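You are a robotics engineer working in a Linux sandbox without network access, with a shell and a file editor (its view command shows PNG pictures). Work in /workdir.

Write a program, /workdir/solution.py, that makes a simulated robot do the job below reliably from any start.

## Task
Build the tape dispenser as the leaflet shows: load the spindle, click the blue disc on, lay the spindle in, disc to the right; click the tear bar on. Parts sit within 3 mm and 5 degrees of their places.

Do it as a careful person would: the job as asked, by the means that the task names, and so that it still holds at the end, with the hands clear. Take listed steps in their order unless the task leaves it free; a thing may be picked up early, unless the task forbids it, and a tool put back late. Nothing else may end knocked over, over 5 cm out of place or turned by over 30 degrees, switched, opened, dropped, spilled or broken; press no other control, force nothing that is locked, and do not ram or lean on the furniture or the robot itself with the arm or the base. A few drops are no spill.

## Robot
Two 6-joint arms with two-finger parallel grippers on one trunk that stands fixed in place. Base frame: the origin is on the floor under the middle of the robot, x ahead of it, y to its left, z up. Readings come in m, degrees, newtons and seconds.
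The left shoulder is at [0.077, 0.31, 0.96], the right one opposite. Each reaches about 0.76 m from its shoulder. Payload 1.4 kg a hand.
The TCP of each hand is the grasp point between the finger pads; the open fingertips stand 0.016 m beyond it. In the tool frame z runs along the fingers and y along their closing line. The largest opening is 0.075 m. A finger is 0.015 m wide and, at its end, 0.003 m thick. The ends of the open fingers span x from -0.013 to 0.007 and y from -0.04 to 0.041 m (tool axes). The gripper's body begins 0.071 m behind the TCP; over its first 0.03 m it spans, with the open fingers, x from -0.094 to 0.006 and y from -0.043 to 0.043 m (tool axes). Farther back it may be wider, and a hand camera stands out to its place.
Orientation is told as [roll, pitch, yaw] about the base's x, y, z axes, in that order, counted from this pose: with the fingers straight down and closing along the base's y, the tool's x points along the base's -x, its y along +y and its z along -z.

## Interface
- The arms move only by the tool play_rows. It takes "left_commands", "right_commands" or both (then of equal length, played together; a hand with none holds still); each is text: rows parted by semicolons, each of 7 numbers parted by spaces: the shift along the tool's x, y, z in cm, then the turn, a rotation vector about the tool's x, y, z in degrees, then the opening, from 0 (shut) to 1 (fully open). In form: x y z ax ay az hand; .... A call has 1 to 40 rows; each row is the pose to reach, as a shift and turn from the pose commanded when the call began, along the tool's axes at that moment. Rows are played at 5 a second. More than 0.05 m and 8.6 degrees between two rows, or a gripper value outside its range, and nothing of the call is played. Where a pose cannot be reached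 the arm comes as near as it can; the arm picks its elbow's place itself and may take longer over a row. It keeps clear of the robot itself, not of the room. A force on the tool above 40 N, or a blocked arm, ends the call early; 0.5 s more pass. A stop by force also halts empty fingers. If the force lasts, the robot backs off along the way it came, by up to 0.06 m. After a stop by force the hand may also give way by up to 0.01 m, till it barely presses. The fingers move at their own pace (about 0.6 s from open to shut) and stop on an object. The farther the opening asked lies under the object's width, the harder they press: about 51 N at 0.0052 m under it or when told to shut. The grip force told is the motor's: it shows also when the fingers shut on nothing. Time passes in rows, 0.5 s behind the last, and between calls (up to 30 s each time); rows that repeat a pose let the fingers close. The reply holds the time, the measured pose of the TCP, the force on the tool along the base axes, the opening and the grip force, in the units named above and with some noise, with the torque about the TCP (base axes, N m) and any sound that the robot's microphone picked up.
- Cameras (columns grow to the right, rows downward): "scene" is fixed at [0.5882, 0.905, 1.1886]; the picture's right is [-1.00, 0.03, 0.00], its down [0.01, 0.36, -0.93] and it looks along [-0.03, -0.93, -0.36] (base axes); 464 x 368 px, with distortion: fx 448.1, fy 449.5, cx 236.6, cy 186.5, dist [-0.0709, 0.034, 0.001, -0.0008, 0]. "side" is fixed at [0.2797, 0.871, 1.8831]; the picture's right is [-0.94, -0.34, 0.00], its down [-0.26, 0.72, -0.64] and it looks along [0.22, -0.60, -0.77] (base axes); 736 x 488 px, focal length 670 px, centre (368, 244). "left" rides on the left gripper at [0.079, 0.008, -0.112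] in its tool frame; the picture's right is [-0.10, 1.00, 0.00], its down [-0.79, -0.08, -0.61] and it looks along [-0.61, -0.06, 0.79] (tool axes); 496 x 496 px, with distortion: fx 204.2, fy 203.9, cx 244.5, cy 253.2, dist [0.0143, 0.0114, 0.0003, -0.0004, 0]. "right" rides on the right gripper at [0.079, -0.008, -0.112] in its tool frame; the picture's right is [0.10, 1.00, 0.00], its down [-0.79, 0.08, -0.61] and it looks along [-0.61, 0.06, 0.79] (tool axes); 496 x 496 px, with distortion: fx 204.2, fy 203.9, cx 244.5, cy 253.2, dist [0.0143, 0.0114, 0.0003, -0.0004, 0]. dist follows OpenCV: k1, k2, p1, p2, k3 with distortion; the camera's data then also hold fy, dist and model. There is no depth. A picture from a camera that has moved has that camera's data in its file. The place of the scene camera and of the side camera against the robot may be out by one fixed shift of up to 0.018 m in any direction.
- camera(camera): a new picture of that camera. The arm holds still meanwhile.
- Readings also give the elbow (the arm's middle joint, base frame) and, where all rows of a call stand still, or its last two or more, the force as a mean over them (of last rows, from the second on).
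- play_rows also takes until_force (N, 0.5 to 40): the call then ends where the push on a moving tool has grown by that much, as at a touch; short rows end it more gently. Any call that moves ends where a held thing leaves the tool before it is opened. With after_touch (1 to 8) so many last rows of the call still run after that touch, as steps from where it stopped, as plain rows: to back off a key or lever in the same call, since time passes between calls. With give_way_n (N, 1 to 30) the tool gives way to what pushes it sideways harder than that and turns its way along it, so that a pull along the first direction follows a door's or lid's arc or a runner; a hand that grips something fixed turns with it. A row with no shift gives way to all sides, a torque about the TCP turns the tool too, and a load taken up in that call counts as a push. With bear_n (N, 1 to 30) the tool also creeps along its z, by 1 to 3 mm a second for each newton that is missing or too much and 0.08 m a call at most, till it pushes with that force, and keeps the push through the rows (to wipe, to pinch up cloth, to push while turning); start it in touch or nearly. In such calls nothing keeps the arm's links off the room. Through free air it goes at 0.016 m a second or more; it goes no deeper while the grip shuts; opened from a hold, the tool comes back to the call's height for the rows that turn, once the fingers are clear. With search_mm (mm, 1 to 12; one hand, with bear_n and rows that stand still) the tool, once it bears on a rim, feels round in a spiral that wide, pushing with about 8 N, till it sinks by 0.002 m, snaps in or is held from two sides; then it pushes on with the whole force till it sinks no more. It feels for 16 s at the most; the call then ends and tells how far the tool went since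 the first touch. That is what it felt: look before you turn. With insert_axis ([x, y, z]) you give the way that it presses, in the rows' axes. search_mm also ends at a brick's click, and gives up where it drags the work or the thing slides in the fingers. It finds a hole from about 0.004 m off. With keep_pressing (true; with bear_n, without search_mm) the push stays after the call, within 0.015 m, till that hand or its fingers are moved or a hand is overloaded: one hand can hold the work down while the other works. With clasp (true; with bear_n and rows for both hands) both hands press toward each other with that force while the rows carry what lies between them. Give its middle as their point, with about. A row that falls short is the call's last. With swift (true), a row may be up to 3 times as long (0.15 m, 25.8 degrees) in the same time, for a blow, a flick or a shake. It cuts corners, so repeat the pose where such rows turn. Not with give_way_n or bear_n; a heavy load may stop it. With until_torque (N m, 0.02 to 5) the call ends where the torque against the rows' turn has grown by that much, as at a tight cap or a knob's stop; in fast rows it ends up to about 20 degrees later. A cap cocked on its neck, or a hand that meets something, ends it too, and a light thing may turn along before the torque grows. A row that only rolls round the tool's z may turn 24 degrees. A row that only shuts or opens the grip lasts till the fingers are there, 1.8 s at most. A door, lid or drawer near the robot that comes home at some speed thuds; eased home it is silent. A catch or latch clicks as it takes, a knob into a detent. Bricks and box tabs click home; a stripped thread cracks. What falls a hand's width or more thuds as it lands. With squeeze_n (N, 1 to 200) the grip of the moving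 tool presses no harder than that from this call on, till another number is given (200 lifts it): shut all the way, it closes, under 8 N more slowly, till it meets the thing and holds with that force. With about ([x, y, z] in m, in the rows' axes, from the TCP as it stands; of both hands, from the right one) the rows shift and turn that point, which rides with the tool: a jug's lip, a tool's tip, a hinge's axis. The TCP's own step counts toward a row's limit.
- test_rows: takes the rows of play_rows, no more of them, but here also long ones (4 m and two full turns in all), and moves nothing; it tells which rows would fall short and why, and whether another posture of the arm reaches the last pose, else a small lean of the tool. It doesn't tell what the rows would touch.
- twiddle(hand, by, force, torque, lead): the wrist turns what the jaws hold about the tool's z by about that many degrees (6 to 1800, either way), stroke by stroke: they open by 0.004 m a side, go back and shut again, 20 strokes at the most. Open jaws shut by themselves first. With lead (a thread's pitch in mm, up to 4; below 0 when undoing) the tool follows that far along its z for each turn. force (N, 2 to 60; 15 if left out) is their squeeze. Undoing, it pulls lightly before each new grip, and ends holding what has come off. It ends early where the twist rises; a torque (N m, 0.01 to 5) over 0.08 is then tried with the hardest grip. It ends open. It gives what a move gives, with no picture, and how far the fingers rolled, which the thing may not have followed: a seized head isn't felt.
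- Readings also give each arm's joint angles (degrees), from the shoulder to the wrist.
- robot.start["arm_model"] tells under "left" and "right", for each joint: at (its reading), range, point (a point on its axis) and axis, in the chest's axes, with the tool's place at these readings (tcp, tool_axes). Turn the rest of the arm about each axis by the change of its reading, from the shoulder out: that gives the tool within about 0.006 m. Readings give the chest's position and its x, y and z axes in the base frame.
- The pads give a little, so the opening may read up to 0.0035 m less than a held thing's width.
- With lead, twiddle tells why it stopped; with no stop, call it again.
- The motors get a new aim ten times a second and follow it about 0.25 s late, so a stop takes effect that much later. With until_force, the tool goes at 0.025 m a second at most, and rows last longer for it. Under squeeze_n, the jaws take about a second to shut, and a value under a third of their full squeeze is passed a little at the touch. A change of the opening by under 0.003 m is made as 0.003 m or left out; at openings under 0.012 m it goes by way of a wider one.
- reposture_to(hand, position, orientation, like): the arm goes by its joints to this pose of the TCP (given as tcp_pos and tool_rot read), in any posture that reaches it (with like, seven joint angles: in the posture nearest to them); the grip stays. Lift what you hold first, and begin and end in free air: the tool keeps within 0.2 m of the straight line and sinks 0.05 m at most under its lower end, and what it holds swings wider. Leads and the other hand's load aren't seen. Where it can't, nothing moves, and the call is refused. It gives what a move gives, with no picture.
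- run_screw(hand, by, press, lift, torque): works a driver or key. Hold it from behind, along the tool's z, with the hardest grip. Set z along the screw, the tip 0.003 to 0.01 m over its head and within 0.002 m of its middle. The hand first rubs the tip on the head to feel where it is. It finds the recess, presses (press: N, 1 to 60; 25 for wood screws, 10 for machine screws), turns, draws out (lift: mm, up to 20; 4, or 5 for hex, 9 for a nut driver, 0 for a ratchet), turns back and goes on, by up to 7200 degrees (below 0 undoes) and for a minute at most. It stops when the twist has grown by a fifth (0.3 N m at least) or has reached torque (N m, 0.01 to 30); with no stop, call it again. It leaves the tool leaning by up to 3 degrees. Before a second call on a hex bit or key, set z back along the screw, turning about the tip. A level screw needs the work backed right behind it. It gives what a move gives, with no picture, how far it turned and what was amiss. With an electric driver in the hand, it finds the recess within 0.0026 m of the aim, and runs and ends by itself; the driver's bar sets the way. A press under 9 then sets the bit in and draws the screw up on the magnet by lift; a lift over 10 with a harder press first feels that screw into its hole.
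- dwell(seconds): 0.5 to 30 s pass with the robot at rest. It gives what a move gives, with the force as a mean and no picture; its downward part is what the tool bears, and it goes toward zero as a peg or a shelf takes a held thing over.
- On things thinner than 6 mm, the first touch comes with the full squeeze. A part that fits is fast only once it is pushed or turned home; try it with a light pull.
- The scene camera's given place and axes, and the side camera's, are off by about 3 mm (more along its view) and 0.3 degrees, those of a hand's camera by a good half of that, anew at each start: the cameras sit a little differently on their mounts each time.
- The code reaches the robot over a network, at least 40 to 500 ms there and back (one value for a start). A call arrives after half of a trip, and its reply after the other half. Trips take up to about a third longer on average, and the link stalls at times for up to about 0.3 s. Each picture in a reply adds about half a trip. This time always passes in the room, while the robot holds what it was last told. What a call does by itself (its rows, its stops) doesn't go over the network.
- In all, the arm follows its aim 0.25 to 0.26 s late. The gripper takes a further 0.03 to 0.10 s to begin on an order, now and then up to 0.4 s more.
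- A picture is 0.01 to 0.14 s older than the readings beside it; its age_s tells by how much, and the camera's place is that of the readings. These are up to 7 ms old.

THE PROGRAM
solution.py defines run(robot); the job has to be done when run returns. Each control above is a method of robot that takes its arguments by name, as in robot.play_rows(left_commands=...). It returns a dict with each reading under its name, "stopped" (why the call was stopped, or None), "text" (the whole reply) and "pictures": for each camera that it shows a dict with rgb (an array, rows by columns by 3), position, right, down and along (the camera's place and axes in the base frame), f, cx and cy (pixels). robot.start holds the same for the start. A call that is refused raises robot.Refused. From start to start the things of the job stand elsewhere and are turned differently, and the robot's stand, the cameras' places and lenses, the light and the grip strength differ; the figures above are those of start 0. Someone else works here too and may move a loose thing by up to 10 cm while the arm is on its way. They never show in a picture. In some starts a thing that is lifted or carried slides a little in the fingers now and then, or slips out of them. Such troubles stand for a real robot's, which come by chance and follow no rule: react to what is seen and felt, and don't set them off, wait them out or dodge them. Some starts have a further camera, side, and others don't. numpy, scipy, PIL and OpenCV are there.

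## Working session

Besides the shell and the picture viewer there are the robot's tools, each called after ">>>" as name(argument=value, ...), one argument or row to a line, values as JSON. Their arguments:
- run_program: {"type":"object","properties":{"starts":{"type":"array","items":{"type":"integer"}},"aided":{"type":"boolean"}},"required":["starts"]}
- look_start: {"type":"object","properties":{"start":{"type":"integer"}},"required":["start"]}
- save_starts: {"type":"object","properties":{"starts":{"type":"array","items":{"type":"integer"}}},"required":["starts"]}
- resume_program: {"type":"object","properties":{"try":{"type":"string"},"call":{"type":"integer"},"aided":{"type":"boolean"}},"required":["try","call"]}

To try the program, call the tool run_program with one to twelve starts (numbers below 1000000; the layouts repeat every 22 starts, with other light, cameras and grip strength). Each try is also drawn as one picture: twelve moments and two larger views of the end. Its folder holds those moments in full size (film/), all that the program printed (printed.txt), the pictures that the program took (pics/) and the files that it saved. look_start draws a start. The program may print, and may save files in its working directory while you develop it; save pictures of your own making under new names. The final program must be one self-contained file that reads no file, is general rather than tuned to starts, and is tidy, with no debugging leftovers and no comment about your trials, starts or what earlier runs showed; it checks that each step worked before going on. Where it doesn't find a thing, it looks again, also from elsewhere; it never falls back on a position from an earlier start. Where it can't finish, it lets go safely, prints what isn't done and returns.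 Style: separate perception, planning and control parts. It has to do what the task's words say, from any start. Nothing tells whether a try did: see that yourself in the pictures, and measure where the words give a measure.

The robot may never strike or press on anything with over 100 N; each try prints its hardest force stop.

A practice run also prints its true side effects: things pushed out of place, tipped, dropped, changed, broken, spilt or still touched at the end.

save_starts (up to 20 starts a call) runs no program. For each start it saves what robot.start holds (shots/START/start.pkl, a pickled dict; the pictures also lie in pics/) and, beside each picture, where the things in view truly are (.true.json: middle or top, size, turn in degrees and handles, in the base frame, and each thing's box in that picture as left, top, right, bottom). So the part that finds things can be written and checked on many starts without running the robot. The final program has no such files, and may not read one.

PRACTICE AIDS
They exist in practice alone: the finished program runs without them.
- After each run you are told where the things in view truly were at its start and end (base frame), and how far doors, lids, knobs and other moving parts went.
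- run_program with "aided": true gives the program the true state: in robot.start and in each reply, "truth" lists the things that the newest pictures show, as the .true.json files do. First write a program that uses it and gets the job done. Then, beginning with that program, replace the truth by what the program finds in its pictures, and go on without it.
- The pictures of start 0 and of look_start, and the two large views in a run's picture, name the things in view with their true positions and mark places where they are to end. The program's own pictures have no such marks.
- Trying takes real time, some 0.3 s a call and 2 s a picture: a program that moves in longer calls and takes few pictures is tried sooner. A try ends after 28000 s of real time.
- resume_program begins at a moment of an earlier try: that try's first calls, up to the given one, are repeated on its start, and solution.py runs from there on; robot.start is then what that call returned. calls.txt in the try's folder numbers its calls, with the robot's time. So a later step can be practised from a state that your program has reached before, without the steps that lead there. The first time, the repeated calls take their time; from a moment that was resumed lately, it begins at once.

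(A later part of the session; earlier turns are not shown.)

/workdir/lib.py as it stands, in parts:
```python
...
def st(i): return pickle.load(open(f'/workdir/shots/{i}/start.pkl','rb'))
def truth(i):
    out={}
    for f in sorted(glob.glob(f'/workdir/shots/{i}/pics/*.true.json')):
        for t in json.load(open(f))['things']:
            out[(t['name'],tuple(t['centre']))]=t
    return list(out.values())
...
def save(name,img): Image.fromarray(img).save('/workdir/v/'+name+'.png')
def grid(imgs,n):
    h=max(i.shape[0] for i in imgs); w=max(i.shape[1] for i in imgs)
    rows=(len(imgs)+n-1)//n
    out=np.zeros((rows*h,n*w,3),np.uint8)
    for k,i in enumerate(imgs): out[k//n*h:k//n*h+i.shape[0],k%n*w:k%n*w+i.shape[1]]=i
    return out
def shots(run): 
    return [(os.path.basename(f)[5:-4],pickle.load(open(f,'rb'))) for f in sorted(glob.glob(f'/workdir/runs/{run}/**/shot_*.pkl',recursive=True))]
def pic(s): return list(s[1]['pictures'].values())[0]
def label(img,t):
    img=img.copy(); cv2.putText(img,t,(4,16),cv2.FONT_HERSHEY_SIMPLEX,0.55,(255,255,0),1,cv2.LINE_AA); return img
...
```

```bash
cd /workdir; cat m/core.py m/shapes.py m/fit.py
```

```text
import numpy as np, cv2, sys
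from scipy.spatial.transform import Rotation as Rot
sys.path.insert(0,'/workdir')
from lib import *
from kin import *
MM=1e-3
CLOTH,WOOD,GREEN,BLUE,RED,YELLOW,CREAM,BLACK,GREY,STEEL,HAND=range(11)
def inv(T): return pose(T[:3,:3].T,-T[:3,:3].T@T[:3,3])
def apply(T,P): return P@T[:3,:3].T+T[:3,3]
def Rz(d): return rv([0,0,np.radians(d)])
class Shape:
    def __init__(s): s.solids=[]; s.lines=[]; s.circles=[]; s.walls=[]
    def _add(s,prim,colour):
        if colour is None: s.solids[-1][2].append(prim)
        else: s.solids.append((prim,colour,[]))
        return s
    def prism(s,outline,lo,hi,colour=None,axis=2,edges=True):
        o=np.array(outline,float)*MM; o2=np.roll(o,-1,0); lo*=MM; hi*=MM
        n=(o2-o)[:,::-1]*[1,-1]; n/=np.linalg.norm(n,axis=1)[:,None]; n*=np.sign(np.sum(n*(o-o.mean(0)),1))[:,None]
        N=np.r_[np.insert(n,axis,0,1),np.insert(np.zeros((2,2)),axis,[-1,1],1)]
        a,b,c,d=[np.insert(p,axis,h,1) for h in (lo,hi) for p in (o,o2)]
        if edges: s.lines+=list(np.stack([np.r_[a,c,a],np.r_[b,d,c]],1))
        return s._add((N,np.r_[np.sum(n*o,1),-lo,hi]),colour)
    def box(s,x,y,dx,dy,lo,hi,colour=None,edges=True):
        return s.prism([(x+i*dx/2,y+j*dy/2) for i,j in ((-1,-1),(1,-1),(1,1),(-1,1))],lo,hi,colour,2,edges)
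    def cyl(s,d,lo,hi,colour=None,at=(0,0),edges=True):
        x,y=np.array(at)*MM; r=d/2*MM
        if edges:
            s.circles+=[(x,y,lo*MM,r),(x,y,hi*MM,r)]
            if colour is not None: s.walls.append((x,y,r,lo*MM,hi*MM))
        return s._add((x,y,r,lo*MM,hi*MM),colour)
    @staticmethod
    def span(prim,o,d):
        with np.errstate(divide='ignore',invalid='ignore'):
            if len(prim)==2:
                k=d@prim[0].T; t=(prim[1]-prim[0]@o)/k
                return np.where(k<0,t,-9).max(1),np.where(k>=0,t,9).min(1)
            x,y,r,lo,hi=prim; c=o[:2]-(x,y); a=np.sum(d[:,:2]**2,1); b=d[:,:2]@c
            w=b*b-a*(c@c-r*r); q=np.sqrt(np.maximum(w,0)); z=(np.array([[lo],[hi]])-o[2])/d[:,2]
            return np.where(w>0,np.maximum((-b-q)/a,z.min(0)),9),np.minimum((-b+q)/a,z.max(0))
    def cast(s,o,d):
        best=np.full(len(d),9.); col=np.full(len(d),-1)
        for prim,colour,holes in s.solids:
            t0,t1=s.span(prim,o,d)
            for h in holes:
                h0,h1=s.span(h,o,d); t0=np.where((h0<=t0+1e-6)&(h1>t0),h1,t0)
            hit=(t0<t1-1e-6)&(t0>0)&(t0<best); best[hit]=t0[hit]; col[hit]=colour
        return best,col
    def edges(s,eye):
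        L=list(s.lines)
        for x,y,r,lo,hi in s.walls:
            v=eye[:2]-(x,y); a=np.arccos(min(1,r/np.linalg.norm(v)))
            for t in np.arctan2(v[1],v[0])+np.array([-a,a]):
                p=(x+r*np.cos(t),y+r*np.sin(t)); L.append(np.array([(*p,lo),(*p,hi)]))
        return np.array(L).reshape(-1,2,3),np.array(s.circles).reshape(-1,4)
    def plan(s,eye,step):
        L,C=s.edges(eye)
        n=np.r_[np.linalg.norm(L[:,1]-L[:,0],axis=1),2*np.pi*C[:,3]]; n=np.round(n/step).astype(int)
        idx=np.repeat(np.arange(len(n)),n); fr=(np.arange(len(idx))-np.repeat(np.cumsum(n)-n,n)+.5)/n[idx]
        return idx,fr
    def points(s,eye,idx,fr):
        L,C=s.edges(eye); P=np.zeros((len(idx),3)); D=P.copy(); m=idx<len(L)
        l=L[idx[m]]; D[m]=l[:,1]-l[:,0]; P[m]=l[:,0]+fr[m,None]*D[m]
        c=C[idx[~m]-len(L)]; a=2*np.pi*fr[~m]
        P[~m]=c[:,:3]+c[:,3:]*np.c_[np.cos(a),np.sin(a),0*a]; D[~m]=np.c_[-np.sin(a),np.cos(a),0*a]
        return P,D/np.linalg.norm(D,axis=1)[:,None]
class View:
    def __init__(s,p,name='',rep=None):
        s.name=name; s.rep=rep
        s.T=pose(Rot.from_matrix(np.array([p['right'],p['down'],p['along']]).T).as_matrix(),p['position']); s.T0=s.T.copy()
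        s.K=np.array([[p['f'],0,p['cx']],[0,p.get('fy',p['f']),p['cy']],[0,0,1.]]); s.dist=np.array(p.get('dist',np.zeros(5)),float)
        s.raw=p['rgb']; s.h,s.w=s.raw.shape[:2]
        mx,my=cv2.initUndistortRectifyMap(s.K,s.dist,None,s.K,(s.w,s.h),cv2.CV_32FC1)
        s.rgb=cv2.remap(s.raw.astype('f4'),mx,my,cv2.INTER_CUBIC,borderMode=cv2.BORDER_REPLICATE)
        s.f=s.K[[0,1],[0,1]]; s.c=s.K[:2,2]
    def proj(s,P,T=None):
        c=apply(inv(s.T if T is None else T),P); return c[:,:2]/c[:,2:]*s.f+s.c,c[:,2]
    def rays(s,uv):
        d=np.c_[(uv-s.c)/s.f,np.ones(len(uv))]@s.T[:3,:3].T; return d/np.linalg.norm(d,axis=1)[:,None]
    def plane(s,uv,z):
        d=s.rays(np.atleast_2d(np.array(uv,float))); return s.T[:3,3]+d*((z-s.T[2,3])/d[:,2])[:,None]
def cast(things,o,d):
    best=np.where(d[:,2]<-1e-3,(0.7495-o[2])/np.minimum(d[:,2],-1e-3),9.); col=np.zeros(len(d),int)
    for sh,T in things:
        t,c=sh.cast(apply(inv(T),o),d@T[:3,:3]); m=t<best; best[m]=t[m]; col[m]=c[m]
    return best,col
def sample(v,things,k,step=2.5):
    sh,T=things[k]; o=v.T[:3,3]; eye=apply(inv(T),o)
    idx,fr=sh.plan(eye,step*np.linalg.norm(eye)/v.f[0]); P,D=sh.points(eye,idx,fr); W=apply(T,P)
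    uv,z=v.proj(W); t=v.proj(W+1e-4*D@T[:3,:3].T)[0]-uv; n=t[:,::-1]*[1,-1]/np.linalg.norm(t,axis=1)[:,None]
    ok=(z>0.03)&(uv>4).all(1)&(uv<[v.w-5,v.h-5]).all(1)
    idx,fr,W,uv,n=idx[ok],fr[ok],W[ok],uv[ok],n[ok]; r=np.linalg.norm(W-o,axis=1)
    ts=[cast(things,o,v.rays(uv+e*n)) for e in (-0.02,0.02)]
    ok=(np.maximum(ts[0][0],ts[1][0])>r-0.0004)&(np.minimum(abs(ts[0][0]-r),abs(ts[1][0]-r))<0.001)
    idx,fr,W,uv,n=idx[ok],fr[ok],W[ok],uv[ok],n[ok]
    a,b=[cast(things,o,v.rays(uv+e*n))[1] for e in (-1.5,1.5)]
    return dict(idx=idx,fr=fr,W=W,uv=uv,n=n,a=a,b=b,eye=eye)
def overlay(v,things,box=None,s=1):
    box=box or (0,0,v.w,v.h); im=np.clip(crop(v.rgb,box,s),0,255).astype('u1')
    for k in range(len(things)):
        e=sample(v,things,k,1.5 if s>2 else 2.5)
        for p,a,b in zip((e['uv']-box[:2]+.5)*s-.5,e['a'],e['b']):
            if a!=HAND and b!=HAND or things[k][0].solids[0][1]==HAND: cv2.circle(im,tuple(np.round(p*8).astype(int)),5,(0,255,255) if a!=b else (255,0,255),-1,cv2.LINE_AA,3)
    return label(im,v.name)
from core import *
D=dict(bh=30,px=-88,pdx=22,pdy=70,ph=88,rdx=5.6,rdy=57.4,sx=35,sy=48.5,sdx=57.4,sdy=8.8,sd=8,b0=2,a0=1.5,ah=8,
 hx=70.4,hdx=70,hdy=100,hh=24,kd=49.4,kh=43.7,kp=25.3,kpd=9,kho=13.5,
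 pt=20.3,pk=38,pn=6.5,pc=10.5,pcz=7,pnz=22.8,pw=28,pth=4,
 dt=4,dh=42,dho=19, ri=76,rc=80.5,si=76,
 f0=35.5,f1=38.5,dr=73.5,dr2=69.6,d0=96,d1=99.8,bo=17.4,b1=114,pin=12,sq=24,s0=26, th=15,bl=210,bw=132,do=90,ro=97,so=92,fl=90,bd=18,bll=70,stop=139,rtop=97,
 lw=60,l0=45,l1=75.5,ar=24.2,al=92,aw=5,br=24.2,bl2=101,bw2=5,cr=24.2,cl=100)
def build(D):
    g=type('g',(),D); S={}
    S['base']=Shape().box(0,0,g.bl,g.bw,g.b0,g.bh,GREEN).box(g.sx,g.sy,g.sdx,g.sdy,g.sd,g.bh).box(g.sx,-g.sy,g.sdx,g.sdy,g.sd,g.bh).box(g.px,0,g.pdx,g.pdy,g.bh,g.ph,GREEN).box(g.px,0,g.rdx,g.rdy,g.ph,g.rtop,GREEN).box(g.px-g.pdx/2-.1,0,.2,g.lw,g.l0,g.l1,GREY)
    S['A']=Shape().box(0,0,240,150,g.a0,g.ah,WOOD).box(g.hx,0,g.hdx,g.hdy,g.ah,g.hh,WOOD)
    S['B']=Shape().box(0,0,250,240,g.a0,g.ah,WOOD).box(-60,-60,g.kd,g.kd,g.ah,g.kh,WOOD).box(-60,-60,g.kp,g.kp,g.kh-g.kpd,g.kh).cyl(g.kho,8,g.kh-g.kpd,at=(-60,-60))
    for k in (-1,1):
        S['A'].box(-20+k*g.ar,0,g.aw,g.al,g.ah,16,WOOD)
        for x in (-60,65): S['B'].box(x+k*g.br,60,g.bw2,g.bl2,g.ah,16,WOOD)
        S['B'].box(65+k*g.cr,-60,g.bw2,g.cl,g.ah,16,WOOD)
    S['plate']=Shape().prism([(-g.pw,0),(g.pw,0),(g.pw,g.pk),(g.pt,93),(-g.pt,93),(-g.pw,g.pk)],-g.pth,g.pth,GREY,1).prism([(-g.pc,93),(g.pc,93),(g.pn,93-g.pcz),(-g.pn,93-g.pcz)],-g.pth,g.pth,None,1).prism([(-g.pn,93-g.pcz),(g.pn,93-g.pcz),(g.pn,96-g.pnz),(g.pn/2,93-g.pnz),(-g.pn/2,93-g.pnz),(-g.pn,96-g.pnz)],-g.pth,g.pth,None,1)
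    S['disc']=Shape().cyl(g.do,0,g.dt,BLUE).cyl(g.dho,0,g.dt,edges=False).cyl(g.dh,g.dt,14,BLUE).cyl(g.dho,0,14)
    for n,c in (('red',RED),('yellow',YELLOW)): S[n]=Shape().cyl(g.ro,-12,12,c).cyl(g.rc,-12,12).cyl(g.rc,-12,12,WOOD,edges=False).cyl(g.ri,-12,12)
    S['spacer']=Shape().cyl(g.so,-5,5,BLACK).cyl(g.si,-5,5)
    S['spindle']=Shape().cyl(g.pin,0,g.s0,STEEL).box(0,0,g.sq,g.sq,g.s0,g.f0,CREAM).cyl(g.fl,g.f0,g.f1,CREAM).cyl(g.dr,g.f1,g.d0,CREAM).cyl(g.dr2,g.d0,g.d1,CREAM).cyl(g.bo,g.d1,g.b1,CREAM).cyl(g.pin,g.b1,g.stop,STEEL)
    c=S['spindle'].circles; del c[6]; del c[5]; del S['spindle'].walls[3]
    S['bar']=Shape().box(0,0,g.bd,g.bll,0,g.th,BLACK)
    return S
NAMES={'dispenser base':('base',.0485),'side plate board':('A',.012),'tape roll board':('B',.022),'side plate':('plate',.0465),'blue end disc':('disc',.007),'red tape roll':('red',0),'yellow tape roll':('yellow',0),'spacer ring':('spacer',0),'tape spindle':('spindle',.0695),'tear bar':('bar',.0075)}
def from_truth(tr):
    out=[]
    for t in tr:
        if t['name'] in NAMES:
            n,h=NAMES[t['name']]; out.append([n,pose(Rz(t['yaw']+90),np.array(t['centre'])-[0,0,h])])
            if n in('A','B','base'): out[-1][1][2,3]=0.75
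            if n in('plate','bar','spindle'): out[-1][1][2,3]=0.758
    return out
from shapes import *
from scipy.spatial import ConvexHull
def hull(s,pts,colour):
    e=np.unique(np.round(ConvexHull(np.array(pts)*MM).equations,7),axis=0); return s._add((e[:,:3],-e[:,3]),colour)
def hand(opening,side,g=2):
    s=Shape(); h=opening/2/MM
    for k in (-1,1):
        hull(s,[(x,k*(h+y),z) for x,y,z in [(7+g,-g,16+g),(7+g,4+g,16+g),(-7-g,-g,16+g),(-7-g,4+g,16+g),(7+g,-g,-76),(7+g,25+g,-76),(7+g,25+g,-54),(-72,-g,-76),(-72,25+g,-76),(-56,-g,-54),(-56,25+g,-54)]],HAND)
    k=1 if side=='left' else -1
    s.box(-15,k*(h-17),44+2*g,38+2*g,-78,-64+g,HAND,False)
    s.box(-44,0,106,90,-92,-75+g,HAND,False).box(-44,0,64,64,-200,-92,HAND,False)
    return s
MOUNT={}
for side in ('left','right'):
    MOUNT[side]=pose(Rot.from_matrix(np.array({'left':[[-0.0976,0.9952,0],[-0.788,-0.0773,-0.611],[-0.608,-0.0596,0.7917]],'right':[[0.0976,0.9952,0],[-0.788,0.0773,-0.611],[-0.608,0.0596,0.7917]]}[side]).T).as_matrix(),[0.0786,0.008 if side=='left' else -0.008,-0.1122])
def classes(v):
    hsv=cv2.cvtColor(cv2.GaussianBlur(np.clip(v.rgb,1,255),(0,0),0.6)/255,cv2.COLOR_RGB2HSV); H,S,V=hsv.transpose(2,0,1)
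    def hb(c,w): return abs((H-c+180)%360-180)<w
    P=np.zeros(H.shape+(10,),'f4')
    P[...,CLOTH]=hb(258,22)&(S>.25); P[...,GREEN]=hb(160,25)&(S>.25); P[...,BLUE]=hb(218,14)&(S>.4); P[...,RED]=hb(356,14)&(S>.4)
    P[...,YELLOW]=hb(47,9)&(S>.65); P[...,WOOD]=hb(28,14)&(S>.28)&(S<.8)&(P[...,YELLOW]==0); P[...,CREAM]=hb(42,25)&(S>.06)&(S<=.28)&(V>.35)
    P[...,BLACK]=(V<.36)&((S<.28)|(V<.12)); P[...,GREY]=(S<.2)&(V>.25)&(P[...,CREAM]==0); P[...,STEEL]=P[...,GREY]
    return P
def search(v,e,own,R,crease):
    ok=(e['a']!=HAND)&(e['b']!=HAND)&((e['a']!=e['b'])|crease)
    e={k:(x[ok] if k!='eye' else x) for k,x in e.items()}; N=ok.sum()
    if N==0: return None
    if not hasattr(v,'P'): v.P=classes(v)
    t=np.arange(-R-3,R+3.01,0.5); g=(e['uv'][:,None]+t[None,:,None]*e['n'][:,None]).astype('f4'); tg=(e['n'][:,None,::-1]*[1,-1]).astype('f4')
    pr=sum(cv2.remap(v.rgb,g+k*tg,None,cv2.INTER_CUBIC,borderMode=cv2.BORDER_REPLICATE) for k in (-1,0,1))/3
    G=np.zeros(pr.shape[:2]); G[:,2:-2]=np.linalg.norm(pr[:,4:]+pr[:,3:-1]-pr[:,1:-3]-pr[:,:-4],axis=2)/3
    gi=np.round(g).astype(int); x=np.clip(gi[...,0],0,v.w-1); y=np.clip(gi[...,1],0,v.h-1)
    Pa=v.P[y,x,e['a'][:,None]]; Pb=v.P[y,x,e['b'][:,None]]; A=np.zeros_like(G)
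    A[:,4:-4]=np.where((e['a']!=e['b'])[:,None],(np.clip(Pa[:,:-8]-Pa[:,8:],0,1)+np.clip(Pb[:,8:]-Pb[:,:-8],0,1))**2/4+0.02,0.5*np.maximum(Pa[:,:-8],Pa[:,8:])+0.02)
    pk=np.zeros_like(G,bool); pk[:,6:-6]=(G[:,6:-6]>=G[:,5:-7])&(G[:,6:-6]>G[:,7:-5])
    if hasattr(v,'mask'): pk&=~v.mask[y,x]
    Sc=pk*A*G**2/(G**2+8**2); j=np.argsort(-Sc,1)[:,:4]; j=np.clip(j,1,len(t)-2); i=np.arange(N)[:,None]
    off=0.5*(G[i,j-1]-G[i,j+1])/np.minimum(G[i,j-1]-2*G[i,j]+G[i,j+1],-1e-6)
    e['cand']=t[j]+0.5*np.clip(off,-.5,.5)+np.sum(e['n']*e['uv'],1)[:,None]; e['score']=Sc[i,j]
    return e
def pull(e,uv,sig):
    r=e['cand']-np.sum(e['n']*uv,1)[:,None]; w=e['score']*np.exp(-r**2/2/sig**2); s=w.sum(1)
    return (w*r).sum(1)/(s+1e-12),s/(s+0.1)
def jac(v,W,n,c):
    Rm=v.T[:3,:3]; q=(W-v.T[:3,3])@Rm; nf=n*v.f
    g=np.c_[nf/q[:,2:],-np.sum(nf*q[:,:2],1)/q[:,2]**2]@Rm.T
    return np.c_[g,np.cross(W-c,g)]
def nudge(T,d): return pose(rv(d[3:])@T[:3,:3],T[:3,3]+d[:3])
def diff(T,T0): return np.r_[T[:3,3]-T0[:3,3],Rot.from_matrix(T[:3,:3]@T0[:3,:3].T).as_rotvec()]
def withhand(v,things): return things+([(hand(v.opening,v.side),v.T@inv(MOUNT[v.side]))] if v.side in MOUNT else [])
def prep(v,side,opening=0.075):
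    v.side=side; v.opening=opening
    if side in MOUNT:
        yy,xx=np.mgrid[:v.h:2,:v.w:2]; Th=v.T@inv(MOUNT[side]); t,c=hand(opening,side).cast(MOUNT[side][:3,3],v.rays(np.c_[xx.ravel(),yy.ravel()].astype(float))@Th[:3,:3])
        v.mask=cv2.resize((c==HAND).reshape(xx.shape).astype('u1'),(v.w,v.h))>0
    return v
def fitcam(v,things,use,stages=((30,(16,12,9,6,4,3),False),(8,(4,3,2,1.5,1),False),(3,(1.5,1,.7,.7),True))):
    for R,sigs,cr in stages:
        th=withhand(v,things); E=[search(v,sample(v,th,k,3),0,R,cr) for k in use]; E=[e for e in E if e]
        if not E: return 0,0
        e={k:np.concatenate([x[k] for x in E]) for k in ('W','n','cand','score')}
        for sig in sigs:
          for _ in range(2):
            r,w=pull(e,v.proj(e['W'])[0],sig); J=-jac(v,e['W'],e['n'],v.T[:3,3]); w=w/sig**2/5
            Pi=np.diag(1/np.array([.015]*3+[.08]*3)**2)
            v.T=nudge(v.T,np.linalg.solve(J.T@(J*w[:,None])+Pi,J.T@(w*r)-Pi@diff(v.T,v.T0)))
    r,w=pull(e,v.proj(e['W'])[0],0.7); return w.mean(),np.sqrt(np.sum(w*r*r)/w.sum())
```

View /workdir/start0/pics/000_side.png

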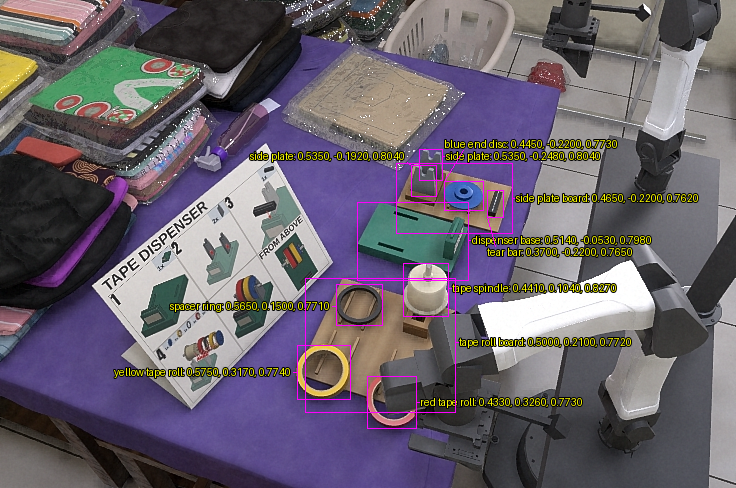

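View /workdir/start0/pics/000_scene.png

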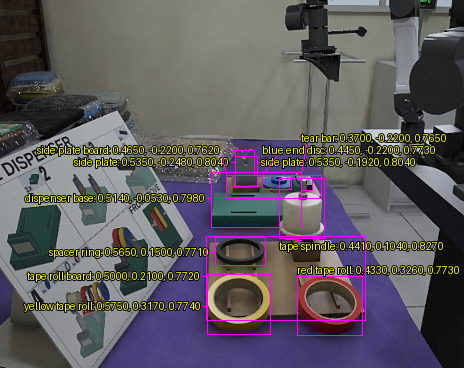

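```bash
cd /workdir; python -c "
from lib import *
for t in truth(0): print(t)
s=st(0); print(s.keys())
print({k:v for k,v in s['pictures']['left'].items() if k!='rgb'})
"; ls runs/004_start0 runs/005_start2 | head -120; cat m/ba.py m/id4.py
```

```text
{'name': 'dispenser base', 'centre': [0.514, -0.053, 0.798], 'size': [0.132, 0.21, 0.097], 'yaw': -92.0, 'tilt': 0, 'foot_top_z': [0.75, 0.847], 'box': [357, 202, 468, 280]}
{'name': 'side plate', 'centre': [0.535, -0.192, 0.804], 'size': [0.008, 0.056, 0.093], 'yaw': -90.0, 'tilt': 0, 'foot_top_z': [0.758, 0.851], 'box': [411, 165, 436, 196]}
{'name': 'side plate', 'centre': [0.535, -0.248, 0.804], 'size': [0.008, 0.056, 0.093], 'yaw': -90.0, 'tilt': 0, 'foot_top_z': [0.758, 0.851], 'box': [419, 149, 442, 180]}
{'name': 'tape spindle', 'centre': [0.441, 0.104, 0.827], 'size': [0.09, 0.09, 0.139], 'yaw': 88.0, 'tilt': 0, 'foot_top_z': [0.758, 0.897], 'box': [403, 263, 448, 316]}
{'name': 'red tape roll', 'centre': [0.433, 0.326, 0.773], 'size': [0.097, 0.097, 0.024], 'yaw': -178.0, 'tilt': 13, 'foot_top_z': [0.749, 0.796], 'box': [367, 376, 416, 428]}
{'name': 'yellow tape roll', 'centre': [0.575, 0.317, 0.774], 'size': [0.097, 0.097, 0.024], 'yaw': -59.0, 'tilt': 15, 'foot_top_z': [0.745, 0.804], 'box': [297, 345, 350, 399]}
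{'name': 'spacer ring', 'centre': [0.565, 0.15, 0.771], 'size': [0.092, 0.092, 0.01], 'yaw': -90.0, 'tilt': 0, 'foot_top_z': [0.766, 0.776], 'box': [336, 284, 382, 325]}
{'name': 'blue end disc', 'centre': [0.445, -0.22, 0.773], 'size': [0.09, 0.09, 0.014], 'yaw': -90.0, 'tilt': 0, 'foot_top_z': [0.766, 0.78], 'box': [444, 181, 483, 210]}
{'name': 'tear bar', 'centre': [0.37, -0.22, 0.765], 'size': [0.07, 0.018, 0.015], 'yaw': -90.0, 'tilt': 0, 'foot_top_z': [0.758, 0.773], 'box': [487, 190, 503, 217]}
{'name': 'tape roll board', 'centre': [0.5, 0.21, 0.772], 'size': [0.24, 0.25, 0.044], 'yaw': -90.0, 'tilt': 0, 'foot_top_z': [0.75, 0.793], 'box': [305, 278, 455, 412]}
{'name': 'side plate board', 'centre': [0.465, -0.22, 0.762], 'size': [0.15, 0.24, 0.024], 'yaw': -90.0, 'tilt': 0, 'foot_top_z': [0.75, 0.774], 'box': [396, 163, 512, 233]}
dict_keys(['stopped', 'text', 'time_s', 'left_tcp_pos', 'left_tool_rot', 'left_contact_force', 'left_torque', 'left_opening', 'left_gripper_force', 'left_joint angles', 'left_elbow', 'right_tcp_pos', 'right_tool_rot', 'right_contact_force', 'right_torque', 'right_opening', 'right_gripper_force', 'right_joint angles', 'right_elbow', 'chest position', 'chest axes', 'pictures', 'arm_model'])
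{'position': array([0.1866, 0.4602, 1.093 ]), 'right': array([0.0885, 0.9961, 0.0013]), 'down': array([ 0.7943, -0.0714,  0.6032]), 'along': array([ 0.601 , -0.0522, -0.7975]), 'f': 204.2, 'cx': 244.5, 'cy': 253.2, 'fy': 203.9, 'dist': array([ 0.0143,  0.0114,  0.0003, -0.0004,  0.    ]), 'model': 'radial', 'age_s': 0.043}
runs/004_start0:
calls.txt
film
film.png
pics
printed.txt
shot_000_right.pkl
shot_001_right.pkl
shot_002_right.pkl
shot_003_right.pkl
shot_004_right.pkl
shot_005_right.pkl
shot_006_right.pkl
shot_007_right.pkl
shot_008_right.pkl
shot_009_right.pkl
shot_010_right.pkl
shot_011_side.pkl
shot_012_scene.pkl
shot_013_right.pkl
shot_014_right.pkl
shot_015_right.pkl
shot_016_right.pkl
shot_017_right.pkl
shot_018_right.pkl
shot_019_right.pkl
shot_020_left.pkl
shot_021_left.pkl
shot_022_left.pkl
shot_023_left.pkl
shot_024_left.pkl
shot_025_left.pkl
shot_026_left.pkl
shot_027_left.pkl
shot_028_left.pkl
shot_029_left.pkl
shot_030_side.pkl
shot_031_scene.pkl
solution.py

runs/005_start2:
calls.txt
film
film.png
pics
printed.txt
shot_000_right.pkl
shot_001_right.pkl
shot_002_right.pkl
shot_003_right.pkl
shot_004_right.pkl
shot_005_right.pkl
shot_006_right.pkl
shot_007_right.pkl
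shot_008_right.pkl
shot_009_right.pkl
shot_010_right.pkl
shot_011_right.pkl
shot_012_left.pkl
shot_013_right.pkl
shot_014_right.pkl
shot_015_side.pkl
shot_016_scene.pkl
shot_017_left.pkl
shot_018_right.pkl
shot_019_right.pkl
shot_020_side.pkl
shot_021_scene.pkl
shot_022_right.pkl
shot_023_right.pkl
solution.py
from fit import *
np.set_printoptions(precision=2,suppress=True,linewidth=200)
def bundle(V,th,D,free,present,stages,pri):
    D0=dict(D); T0=[T.copy() for _,T in th]
    for R,sigs in stages:
        S=build(D); obs=[]
        for iv,v in enumerate(V):
            ks=[k for k in range(len(th)) if present(v,th[k][0])]; things=withhand(v,[(S[th[k][0]],th[k][1]) for k in ks])
            for j,k in enumerate(ks):
                e=search(v,sample(v,things,j,3),0,R,True)
                if e: obs.append((iv,k,e))
        for sig in sigs:
            S=build(D); Sd=[build({**D,f:D[f]+0.1}) for f in free]; n=6*len(V)+6*len(th)+len(free); H=np.zeros((n,n)); g=np.zeros(n); tot=[]
            for iv,k,e in obs:
                v=V[iv]; nm,T=th[k]; P=S[nm].points(e['eye'],e['idx'],e['fr'])[0]; W=apply(T,P); r,w=pull(e,v.proj(W)[0],sig); tot.append(np.c_[r,w])
                Jt=jac(v,W,e['n'],T[:3,3]); Jd=[]; id=[]
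                for m,f in enumerate(free):
                    if f in USES[nm]: Jd.append(np.sum(Jt[:,:3]*((Sd[m][nm].points(e['eye'],e['idx'],e['fr'])[0]-P)@T[:3,:3].T),1)/0.1); id.append(n-len(free)+m)
                J=np.c_[-jac(v,W,e['n'],v.T[:3,3]),Jt,np.array(Jd).reshape(len(id),len(W)).T]; ix=np.r_[6*iv+np.arange(6),6*len(V)+6*k+np.arange(6),id].astype(int)
                w=w/0.4**2/4; H[np.ix_(ix,ix)]+=J.T@(J*w[:,None]); g[ix]+=J.T@(w*r)
            p=np.r_[np.tile([.015]*3+[.08]*3,len(V)),np.concatenate([pri(nm) for nm,_ in th]),[3.]*len(free)]**-2
            x=np.r_[np.concatenate([diff(v.T,v.T0) for v in V]),np.concatenate([diff(T,t0) for (_,T),t0 in zip(th,T0)]),[D[f]-D0[f] for f in free]]
            C=np.linalg.inv(H+np.diag(p)); d=C@(g-p*x)
            for iv,v in enumerate(V): v.T=nudge(v.T,d[6*iv:6*iv+6])
            for k in range(len(th)): th[k][1]=nudge(th[k][1],d[6*len(V)+6*k:][:6])
            for m,f in enumerate(free): D[f]+=d[n-len(free)+m]
        tot=np.concatenate(tot); print(R,'inl %.2f rms %.3f'%(tot[:,1].mean(),np.sqrt(np.sum(tot[:,1]*tot[:,0]**2)/tot[:,1].sum())))
    print(' '.join('%s=%.2f(%.2f)'%(f,D[f],np.sqrt(C[n-len(free)+m,n-len(free)+m])) for m,f in enumerate(free)))
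    for (nm,T),t0 in zip(th,T0): d=diff(T,t0); print(nm,d[:3]*1000,np.degrees(d[3:]))
USES={}
S0=build(D)
for nm in S0:
    USES[nm]=set()
for f in D:
    S1=build({**D,f:D[f]+0.1})
    for nm in S0:
        a,b=S0[nm].edges(np.ones(3)),S1[nm].edges(np.ones(3))
        if not(np.allclose(a[0],b[0]) and np.allclose(a[1],b[1])): USES[nm].add(f)
def pri(nm):
    if nm in('red','yellow'): return [.005]*3+[.3,.3,.01]
    if nm in('A','B','base'): return [.0005,.0005,.0001,.0005,.0005,.005]
    return [.001,.001,.0005,.003,.003,.01]
if __name__=='__main__':
    th=from_truth(truth(0)); cams=pickle.load(open('cams0.pkl','rb')); V=[]
    for t in th:
        if t[0] in('red','yellow'): t[1][:3,:3]=rv(np.radians([-13,0,0]))
    for s in shots('004_start0'):
        if s[0] in cams: v=prep(View(pic(s),s[0]),s[0][4:]); v.T=cams[s[0]]; V.append(v)
    present=lambda v,n: not(n=='spindle' and int(v.name[:3])>23)
    bundle(V,th,D,list(D),present,((8,(4,3,3,2,2)),(5,(2,1.5,1.5,1,1)),(3,(1,.8,.7,.7)),(2,(.7,.6,.6))),pri)
    pickle.dump((D,th,{v.name:v.T for v in V}),open('ba0.pkl','wb'))
from fit import *
from k2 import AK
from scipy.optimize import least_squares
np.set_printoptions(precision=2,suppress=True,linewidth=200,floatmode='fixed',sign=' ')
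U=np.array([1000]*3+[57.3]*3)
def grav(k,q):
    T,P,A=k.fk(q,True); C=[(1,(P[1]+P[2])/2,1.5),(2,(P[2]+P[3])/2,1.0),(3,P[4],0.45),(5,T[:3,3]-T[:3,:3]@[0.044,0,0.1],1.0)]
    return np.array([sum(A[j]@np.cross(c-P[j],[0,0,-9.8*m]) for l,c,m in C if l>=j) for j in range(6)])
for i in (3,5):
    th,V=pickle.load(open('id3_%d.pkl'%i,'rb')); L=pickle.load(open(f'../runs/006_start{i}/log.pkl','rb'))
    for side in ('right','left'):
        k=AK(st(i),side); dat=[]
        for m,(s,qc,rep,n) in enumerate(L):
            if s==side and n is not None:
                nm,T,T0,q=V[n]; qr=k.ik(T0@inv(MOUNT[s])); dat.append((qr,T,q[0],np.sign(np.round(qc-L[m-1][1],4)),np.degrees(qc-qr)))
        print(i,side)
        for qr,T,q,sg,e in dat[:19:1 if (i,side)==(3,'right') else 100]: print('  %.2f'%q,np.degrees(k.ik(T@inv(MOUNT[side]))-qr),sg.astype(int))
        for qr,T,q,sg,e in dat[19:] if i==3 else []: print('  %.2f'%q,np.degrees(k.ik(T@inv(MOUNT[side]))-qr),sg.astype(int),grav(k,qr)[1:5])
        dat=[d for d in dat if d[2]>0.6]; dat=dat[:1]+dat[19:]
        for mode in ('off','off+grav'):
            def res(x):
                r=[diff(k.fk(qr+np.radians(x[:6]+(x[12:18]*grav(k,qr) if mode!='off' else 0))),T@inv(nudge(MOUNT[side],x[6:12]/U)))*U*[1,1,1,5,5,5] for qr,T,*_ in dat]
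                return np.r_[np.ravel(r),x[:6]/3,x[6:9]/2,x[9:12]/.2,x[12:]/1]
            f=least_squares(res,np.zeros(18)); print(mode,f.x,'rms',f.fun[:6*len(dat)].reshape(-1,6).std(0)/[1,1,1,5,5,5])
```

```bash
cd /workdir; python -c "
from lib import *
S=shots('004_start0')
ims=[label(pic(s)['rgb'],s[0]) for s in S if s[0][:3] in ('001','003','005','008','014','017','021','023','026')]
save('a',grid(ims,3))
"; cat runs/004_start0/printed.txt | head -50; cat runs/004_start0/calls.txt | head -20
```

```text
[{'name': 'dispenser base', 'centre': [0.514, -0.053, 0.798], 'size': [0.132, 0.21, 0.097], 'yaw': -92.0, 'tilt': 0, 'foot_top_z': [0.75, 0.847]}, {'name': 'side plate', 'centre': [0.535, -0.192, 0.804], 'size': [0.008, 0.056, 0.093], 'yaw': -90.0, 'tilt': 0, 'foot_top_z': [0.758, 0.851]}, {'name': 'side plate', 'centre': [0.535, -0.248, 0.804], 'size': [0.008, 0.056, 0.093], 'yaw': -90.0, 'tilt': 0, 'foot_top_z': [0.758, 0.851]}, {'name': 'tape spindle', 'centre': [0.441, 0.104, 0.827], 'size': [0.09, 0.09, 0.139], 'yaw': 88.0, 'tilt': 0, 'foot_top_z': [0.758, 0.897]}, {'name': 'red tape roll', 'centre': [0.433, 0.326, 0.773], 'size': [0.097, 0.097, 0.024], 'yaw': -178.0, 'tilt': 13, 'foot_top_z': [0.749, 0.796]}, {'name': 'yellow tape roll', 'centre': [0.575, 0.317, 0.774], 'size': [0.097, 0.097, 0.024], 'yaw': -59.0, 'tilt': 15, 'foot_top_z': [0.745, 0.804]}, {'name': 'spacer ring', 'centre': [0.565, 0.15, 0.771], 'size': [0.092, 0.092, 0.01], 'yaw': -90.0, 'tilt': 0, 'foot_top_z': [0.766, 0.776]}, {'name': 'blue end disc', 'centre': [0.445, -0.22, 0.773], 'size': [0.09, 0.09, 0.014], 'yaw': -90.0, 'tilt': 0, 'foot_top_z': [0.766, 0.78]}, {'name': 'tear bar', 'centre': [0.37, -0.22, 0.765], 'size': [0.07, 0.018, 0.015], 'yaw': -90.0, 'tilt': 0, 'foot_top_z': [0.758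, 0.773]}, {'name': 'tape roll board', 'centre': [0.5, 0.21, 0.772], 'size': [0.24, 0.25, 0.044], 'yaw': -90.0, 'tilt': 0, 'foot_top_z': [0.75, 0.793]}, {'name': 'side plate board', 'centre': [0.465, -0.22, 0.762], 'size': [0.15, 0.24, 0.024], 'yaw': -90.0, 'tilt': 0, 'foot_top_z': [0.75, 0.774]}]
right t 2.8 goal [ 0.34  -0.22   0.809] err mm [-1.1 -2.1  1.4] deg [-0.5 -0.   0.4] F [-4.1, -0.7, 0.4] op 0.0749  []
time_s: 2.8
left_tcp_pos: [0.2647, 0.4539, 0.9799]
left_tool_rot: [0.1, 0.6, 0.5]
left_contact_force: [-0.7, -0.1, 0.2]
left_torque: [-0.01, 0.0, 0.0]
left_opening: 0.0749
left_gripper_force: 0.2
left_joint angles: [-31.5, 4.9, 0.0, 99.7, 75.9, 90.4, -31.0]
left_elbow: [0.0959, 0.322, 1.223]
right_tcp_pos: [0.3392, -0.2221, 0.8103]
right_tool_rot: [-0.5, 10.0, 0.3]
right_contact_force: [-4.1, -0.7, 0.4]
right_torque: [-0.04, 0.07, 0.06]
right_opening: 0.0749
right_gripper_force: 0.1
right_joint angles: [12.7, 33.1, 0.0, 104.8, 52.0, 88.3, 12.2]
right_elbow: [0.2201, -0.2641, 1.181]
right joints allow a turn about the tool's z of: [110.0, -130.0]
chest position: [-0.0, -0.0003, 0.96]
chest axes: [[1.0, 0.0, 0.0], [0.0, 1.0, 0.0], [0.0, 0.0, 1.0]]
dict_keys(['stopped', 'text', 'time_s', 'left_tcp_pos', 'left_tool_rot', 'left_contact_force', 'left_torque', 'left_opening', 'left_gripper_force', 'left_joint angles', 'left_elbow', 'right_tcp_pos', 'right_tool_rot', 'right_contact_force', 'right_torque', 'right_opening', 'right_gripper_force', 'right_joint angles', 'right_elbow', "right joints allow a turn about the tool's z of", 'chest position', 'chest axes', 'truth', 'pictures'])
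right t 5.2 goal [ 0.346 -0.248  0.803] err mm [-2.6 -0.  -1.2] deg [ 0.2  0.6 -0.7] F [3.4, 1.0, -0.7] op 0.0749  []
right t 8.9 goal [ 0.346 -0.192  0.803] err mm [-1.7 -0.7 -1.1] deg [0.2 0.7 1.1] F [2.9, 0.4, -2.6] op 0.0749  []
right t 11.3 goal [ 0.353 -0.22   0.815] err mm [ 2.2  0.6 -0.6] deg [-0.1 -0.8 -0.9] F [-1.5, -0.4, 0.9] op 0.0749  []
right t 12.7 goal [ 0.411 -0.22   0.826] err mm [-3.8  1.  -1.3] deg [ 0.1  0.9 -0.1] F [-0.7, -0.2, -1.5] op 0.0749  []
right t 15.1 goal [ 0.417 -0.253  0.819] err mm [-2.4  0.7 -1.6] deg [-0.1  0.7 -1.1] F [4.8, 0.7, -1.1] op 0.0749  []
right t 18.7 goal [ 0.417 -0.187  0.819] err mm [-2.  -1.  -1.4] deg [0.1 0.8 0.8] F [4.8, 0.4, -1.5] op 0.0749  []
unreachable [ 0.445 -0.22   0.773] [0, 25, 0]
right t 21.2 goal [ 0.474 -0.212  0.894] err mm [1.1 1.2 0.5] deg [ 0.3 -0.8 -0.9] F [-7.4, -1.5, -0.8] op 0.0749  []
right t 23.8 goal [ 0.499 -0.275  0.882] err mm [-1.9 -1.3 -1.5] deg [-0.5  0.5 -1.1] F [6.2, 0.5, 0.2] op 0.0749  []
right t 25.7 goal [ 0.535 -0.284  0.882] err mm [ 1.2 -1.5  1.8] deg [-0.3 -0.5 -0.9] F [-8.6, 1.3, -0.7] op 0.0749  []
right t 30.5 goal [ 0.499 -0.149  0.882] err mm [ 1.2  1.3 -1.5] deg [0.4 0.  0.7] F [5.3, 1.0, 0.1] op 0.0749  []
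unreachable [ 0.535 -0.212  0.824] [0, -10, -90]
right t 34.3 goal [ 0.434 -0.099  0.907] err mm [2.4 0.5 0.1] deg [-0.1 -0.6 -1. ] F [1.2, 0.0, 0.6] op 0.0749  []
right t 36.3 goal [ 0.397 -0.053  0.88 ] err mm [-2.4 -1.1 -1.8] deg [-0.   0.8  1.1] F [5.2, 4.3, 0.4] op 0.0749  []
right t 39.1 goal [ 0.477 -0.156  0.89 ] err mm [ 0.8 -0.1  0.8] deg [-0.1 -0.6 -1.1] F [-6.7, -1.5, -0.9] op 0.0749  []
right t 41.3 goal [ 0.397 -0.074  0.874] err mm [1.9 1.3 0.5] deg [ 0.6 -0.1  1. ] F [-3.0, -1.5, -0.6] op 0.0749  []
right t 43.5 goal [ 0.376 -0.053  0.852] err mm [-2.2 -1.  -1.9] deg [-0.   1.1  0.7] F [4.1, 2.9, -1.0] op 0.0749  []
right t 46.9 goal [ 0.434 -0.096  0.874] err mm [0.9 0.8 0.9] deg [ 0.1 -0.6 -1.1] F [-6.0, -3.5, -0.5] op 0.0749  []
right t 50.7 goal [ 0.402 -0.041  0.881] err mm [ 0.5 -1.5 -2.7] deg [-0.3  0.   0.9] F [6.8, 4.1, 0.2] op 0.0749  []
right t 53.9 goal [ 0.254 -0.466  1.022] err mm [ 3.   2.3 -1.6] deg [-0.2 -0.8 -2. ] F [-2.8, 1.3, -2.3] op 0.0749  []
left t 56.7 goal [0.368 0.104 0.942] err mm [-0.2 -1.2 -0.6] deg [-0.7 -0.3 -0.7] F [-4.3, 2.4, -1.1] op 0.0749  []
left t 58.3 goal [0.343 0.104 0.912] err mm [-4.6  0.  -1.3] deg [ 0.1  1.3 -0.5] F [3.6, -2.4, 0.4] op 0.0749  []
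left t 60.9 goal [0.404 0.168 0.942] err mm [ 1.6 -1.   0.8] deg [ 0.1 -0.9  0.7] F [-5.8, 1.7, -1.8] op 0.0749  []
left t 62.9 goal [0.441 0.202 0.912] err mm [-1.8  2.5  0.7] deg [0.9 0.3 0.9] F [1.7, -0.9, 1.0] op 0.0749  []
unreachable [0.441 0.104 0.857] [0, 15, 0]
left t 66.4 goal [0.493 0.15  0.829] err mm [ 1.3 -1.   0.9] deg [-0.6 -0.4 -1. ] F [-6.4, 2.4, -0.3] op 0.0749  []
left t 68.8 goal [0.518 0.206 0.829] err mm [1.7 0.4 1.7] deg [ 0.4 -0.4  1. ] F [-5.9, 1.0, 0.1] op 0.0749  []
1 2.8 s play_rows
2 3.0 s camera
3 5.2 s play_rows
4 5.4 s camera
5 8.9 s play_rows
6 9.0 s camera
7 11.3 s play_rows
8 11.4 s camera
9 12.7 s play_rows
10 12.8 s camera
11 15.1 s play_rows
12 15.2 s camera
13 18.7 s play_rows
14 18.9 s camera
15 21.2 s play_rows
16 21.3 s camera
17 23.8 s play_rows
18 23.9 s camera
19 25.7 s play_rows
20 25.8 s camera
```

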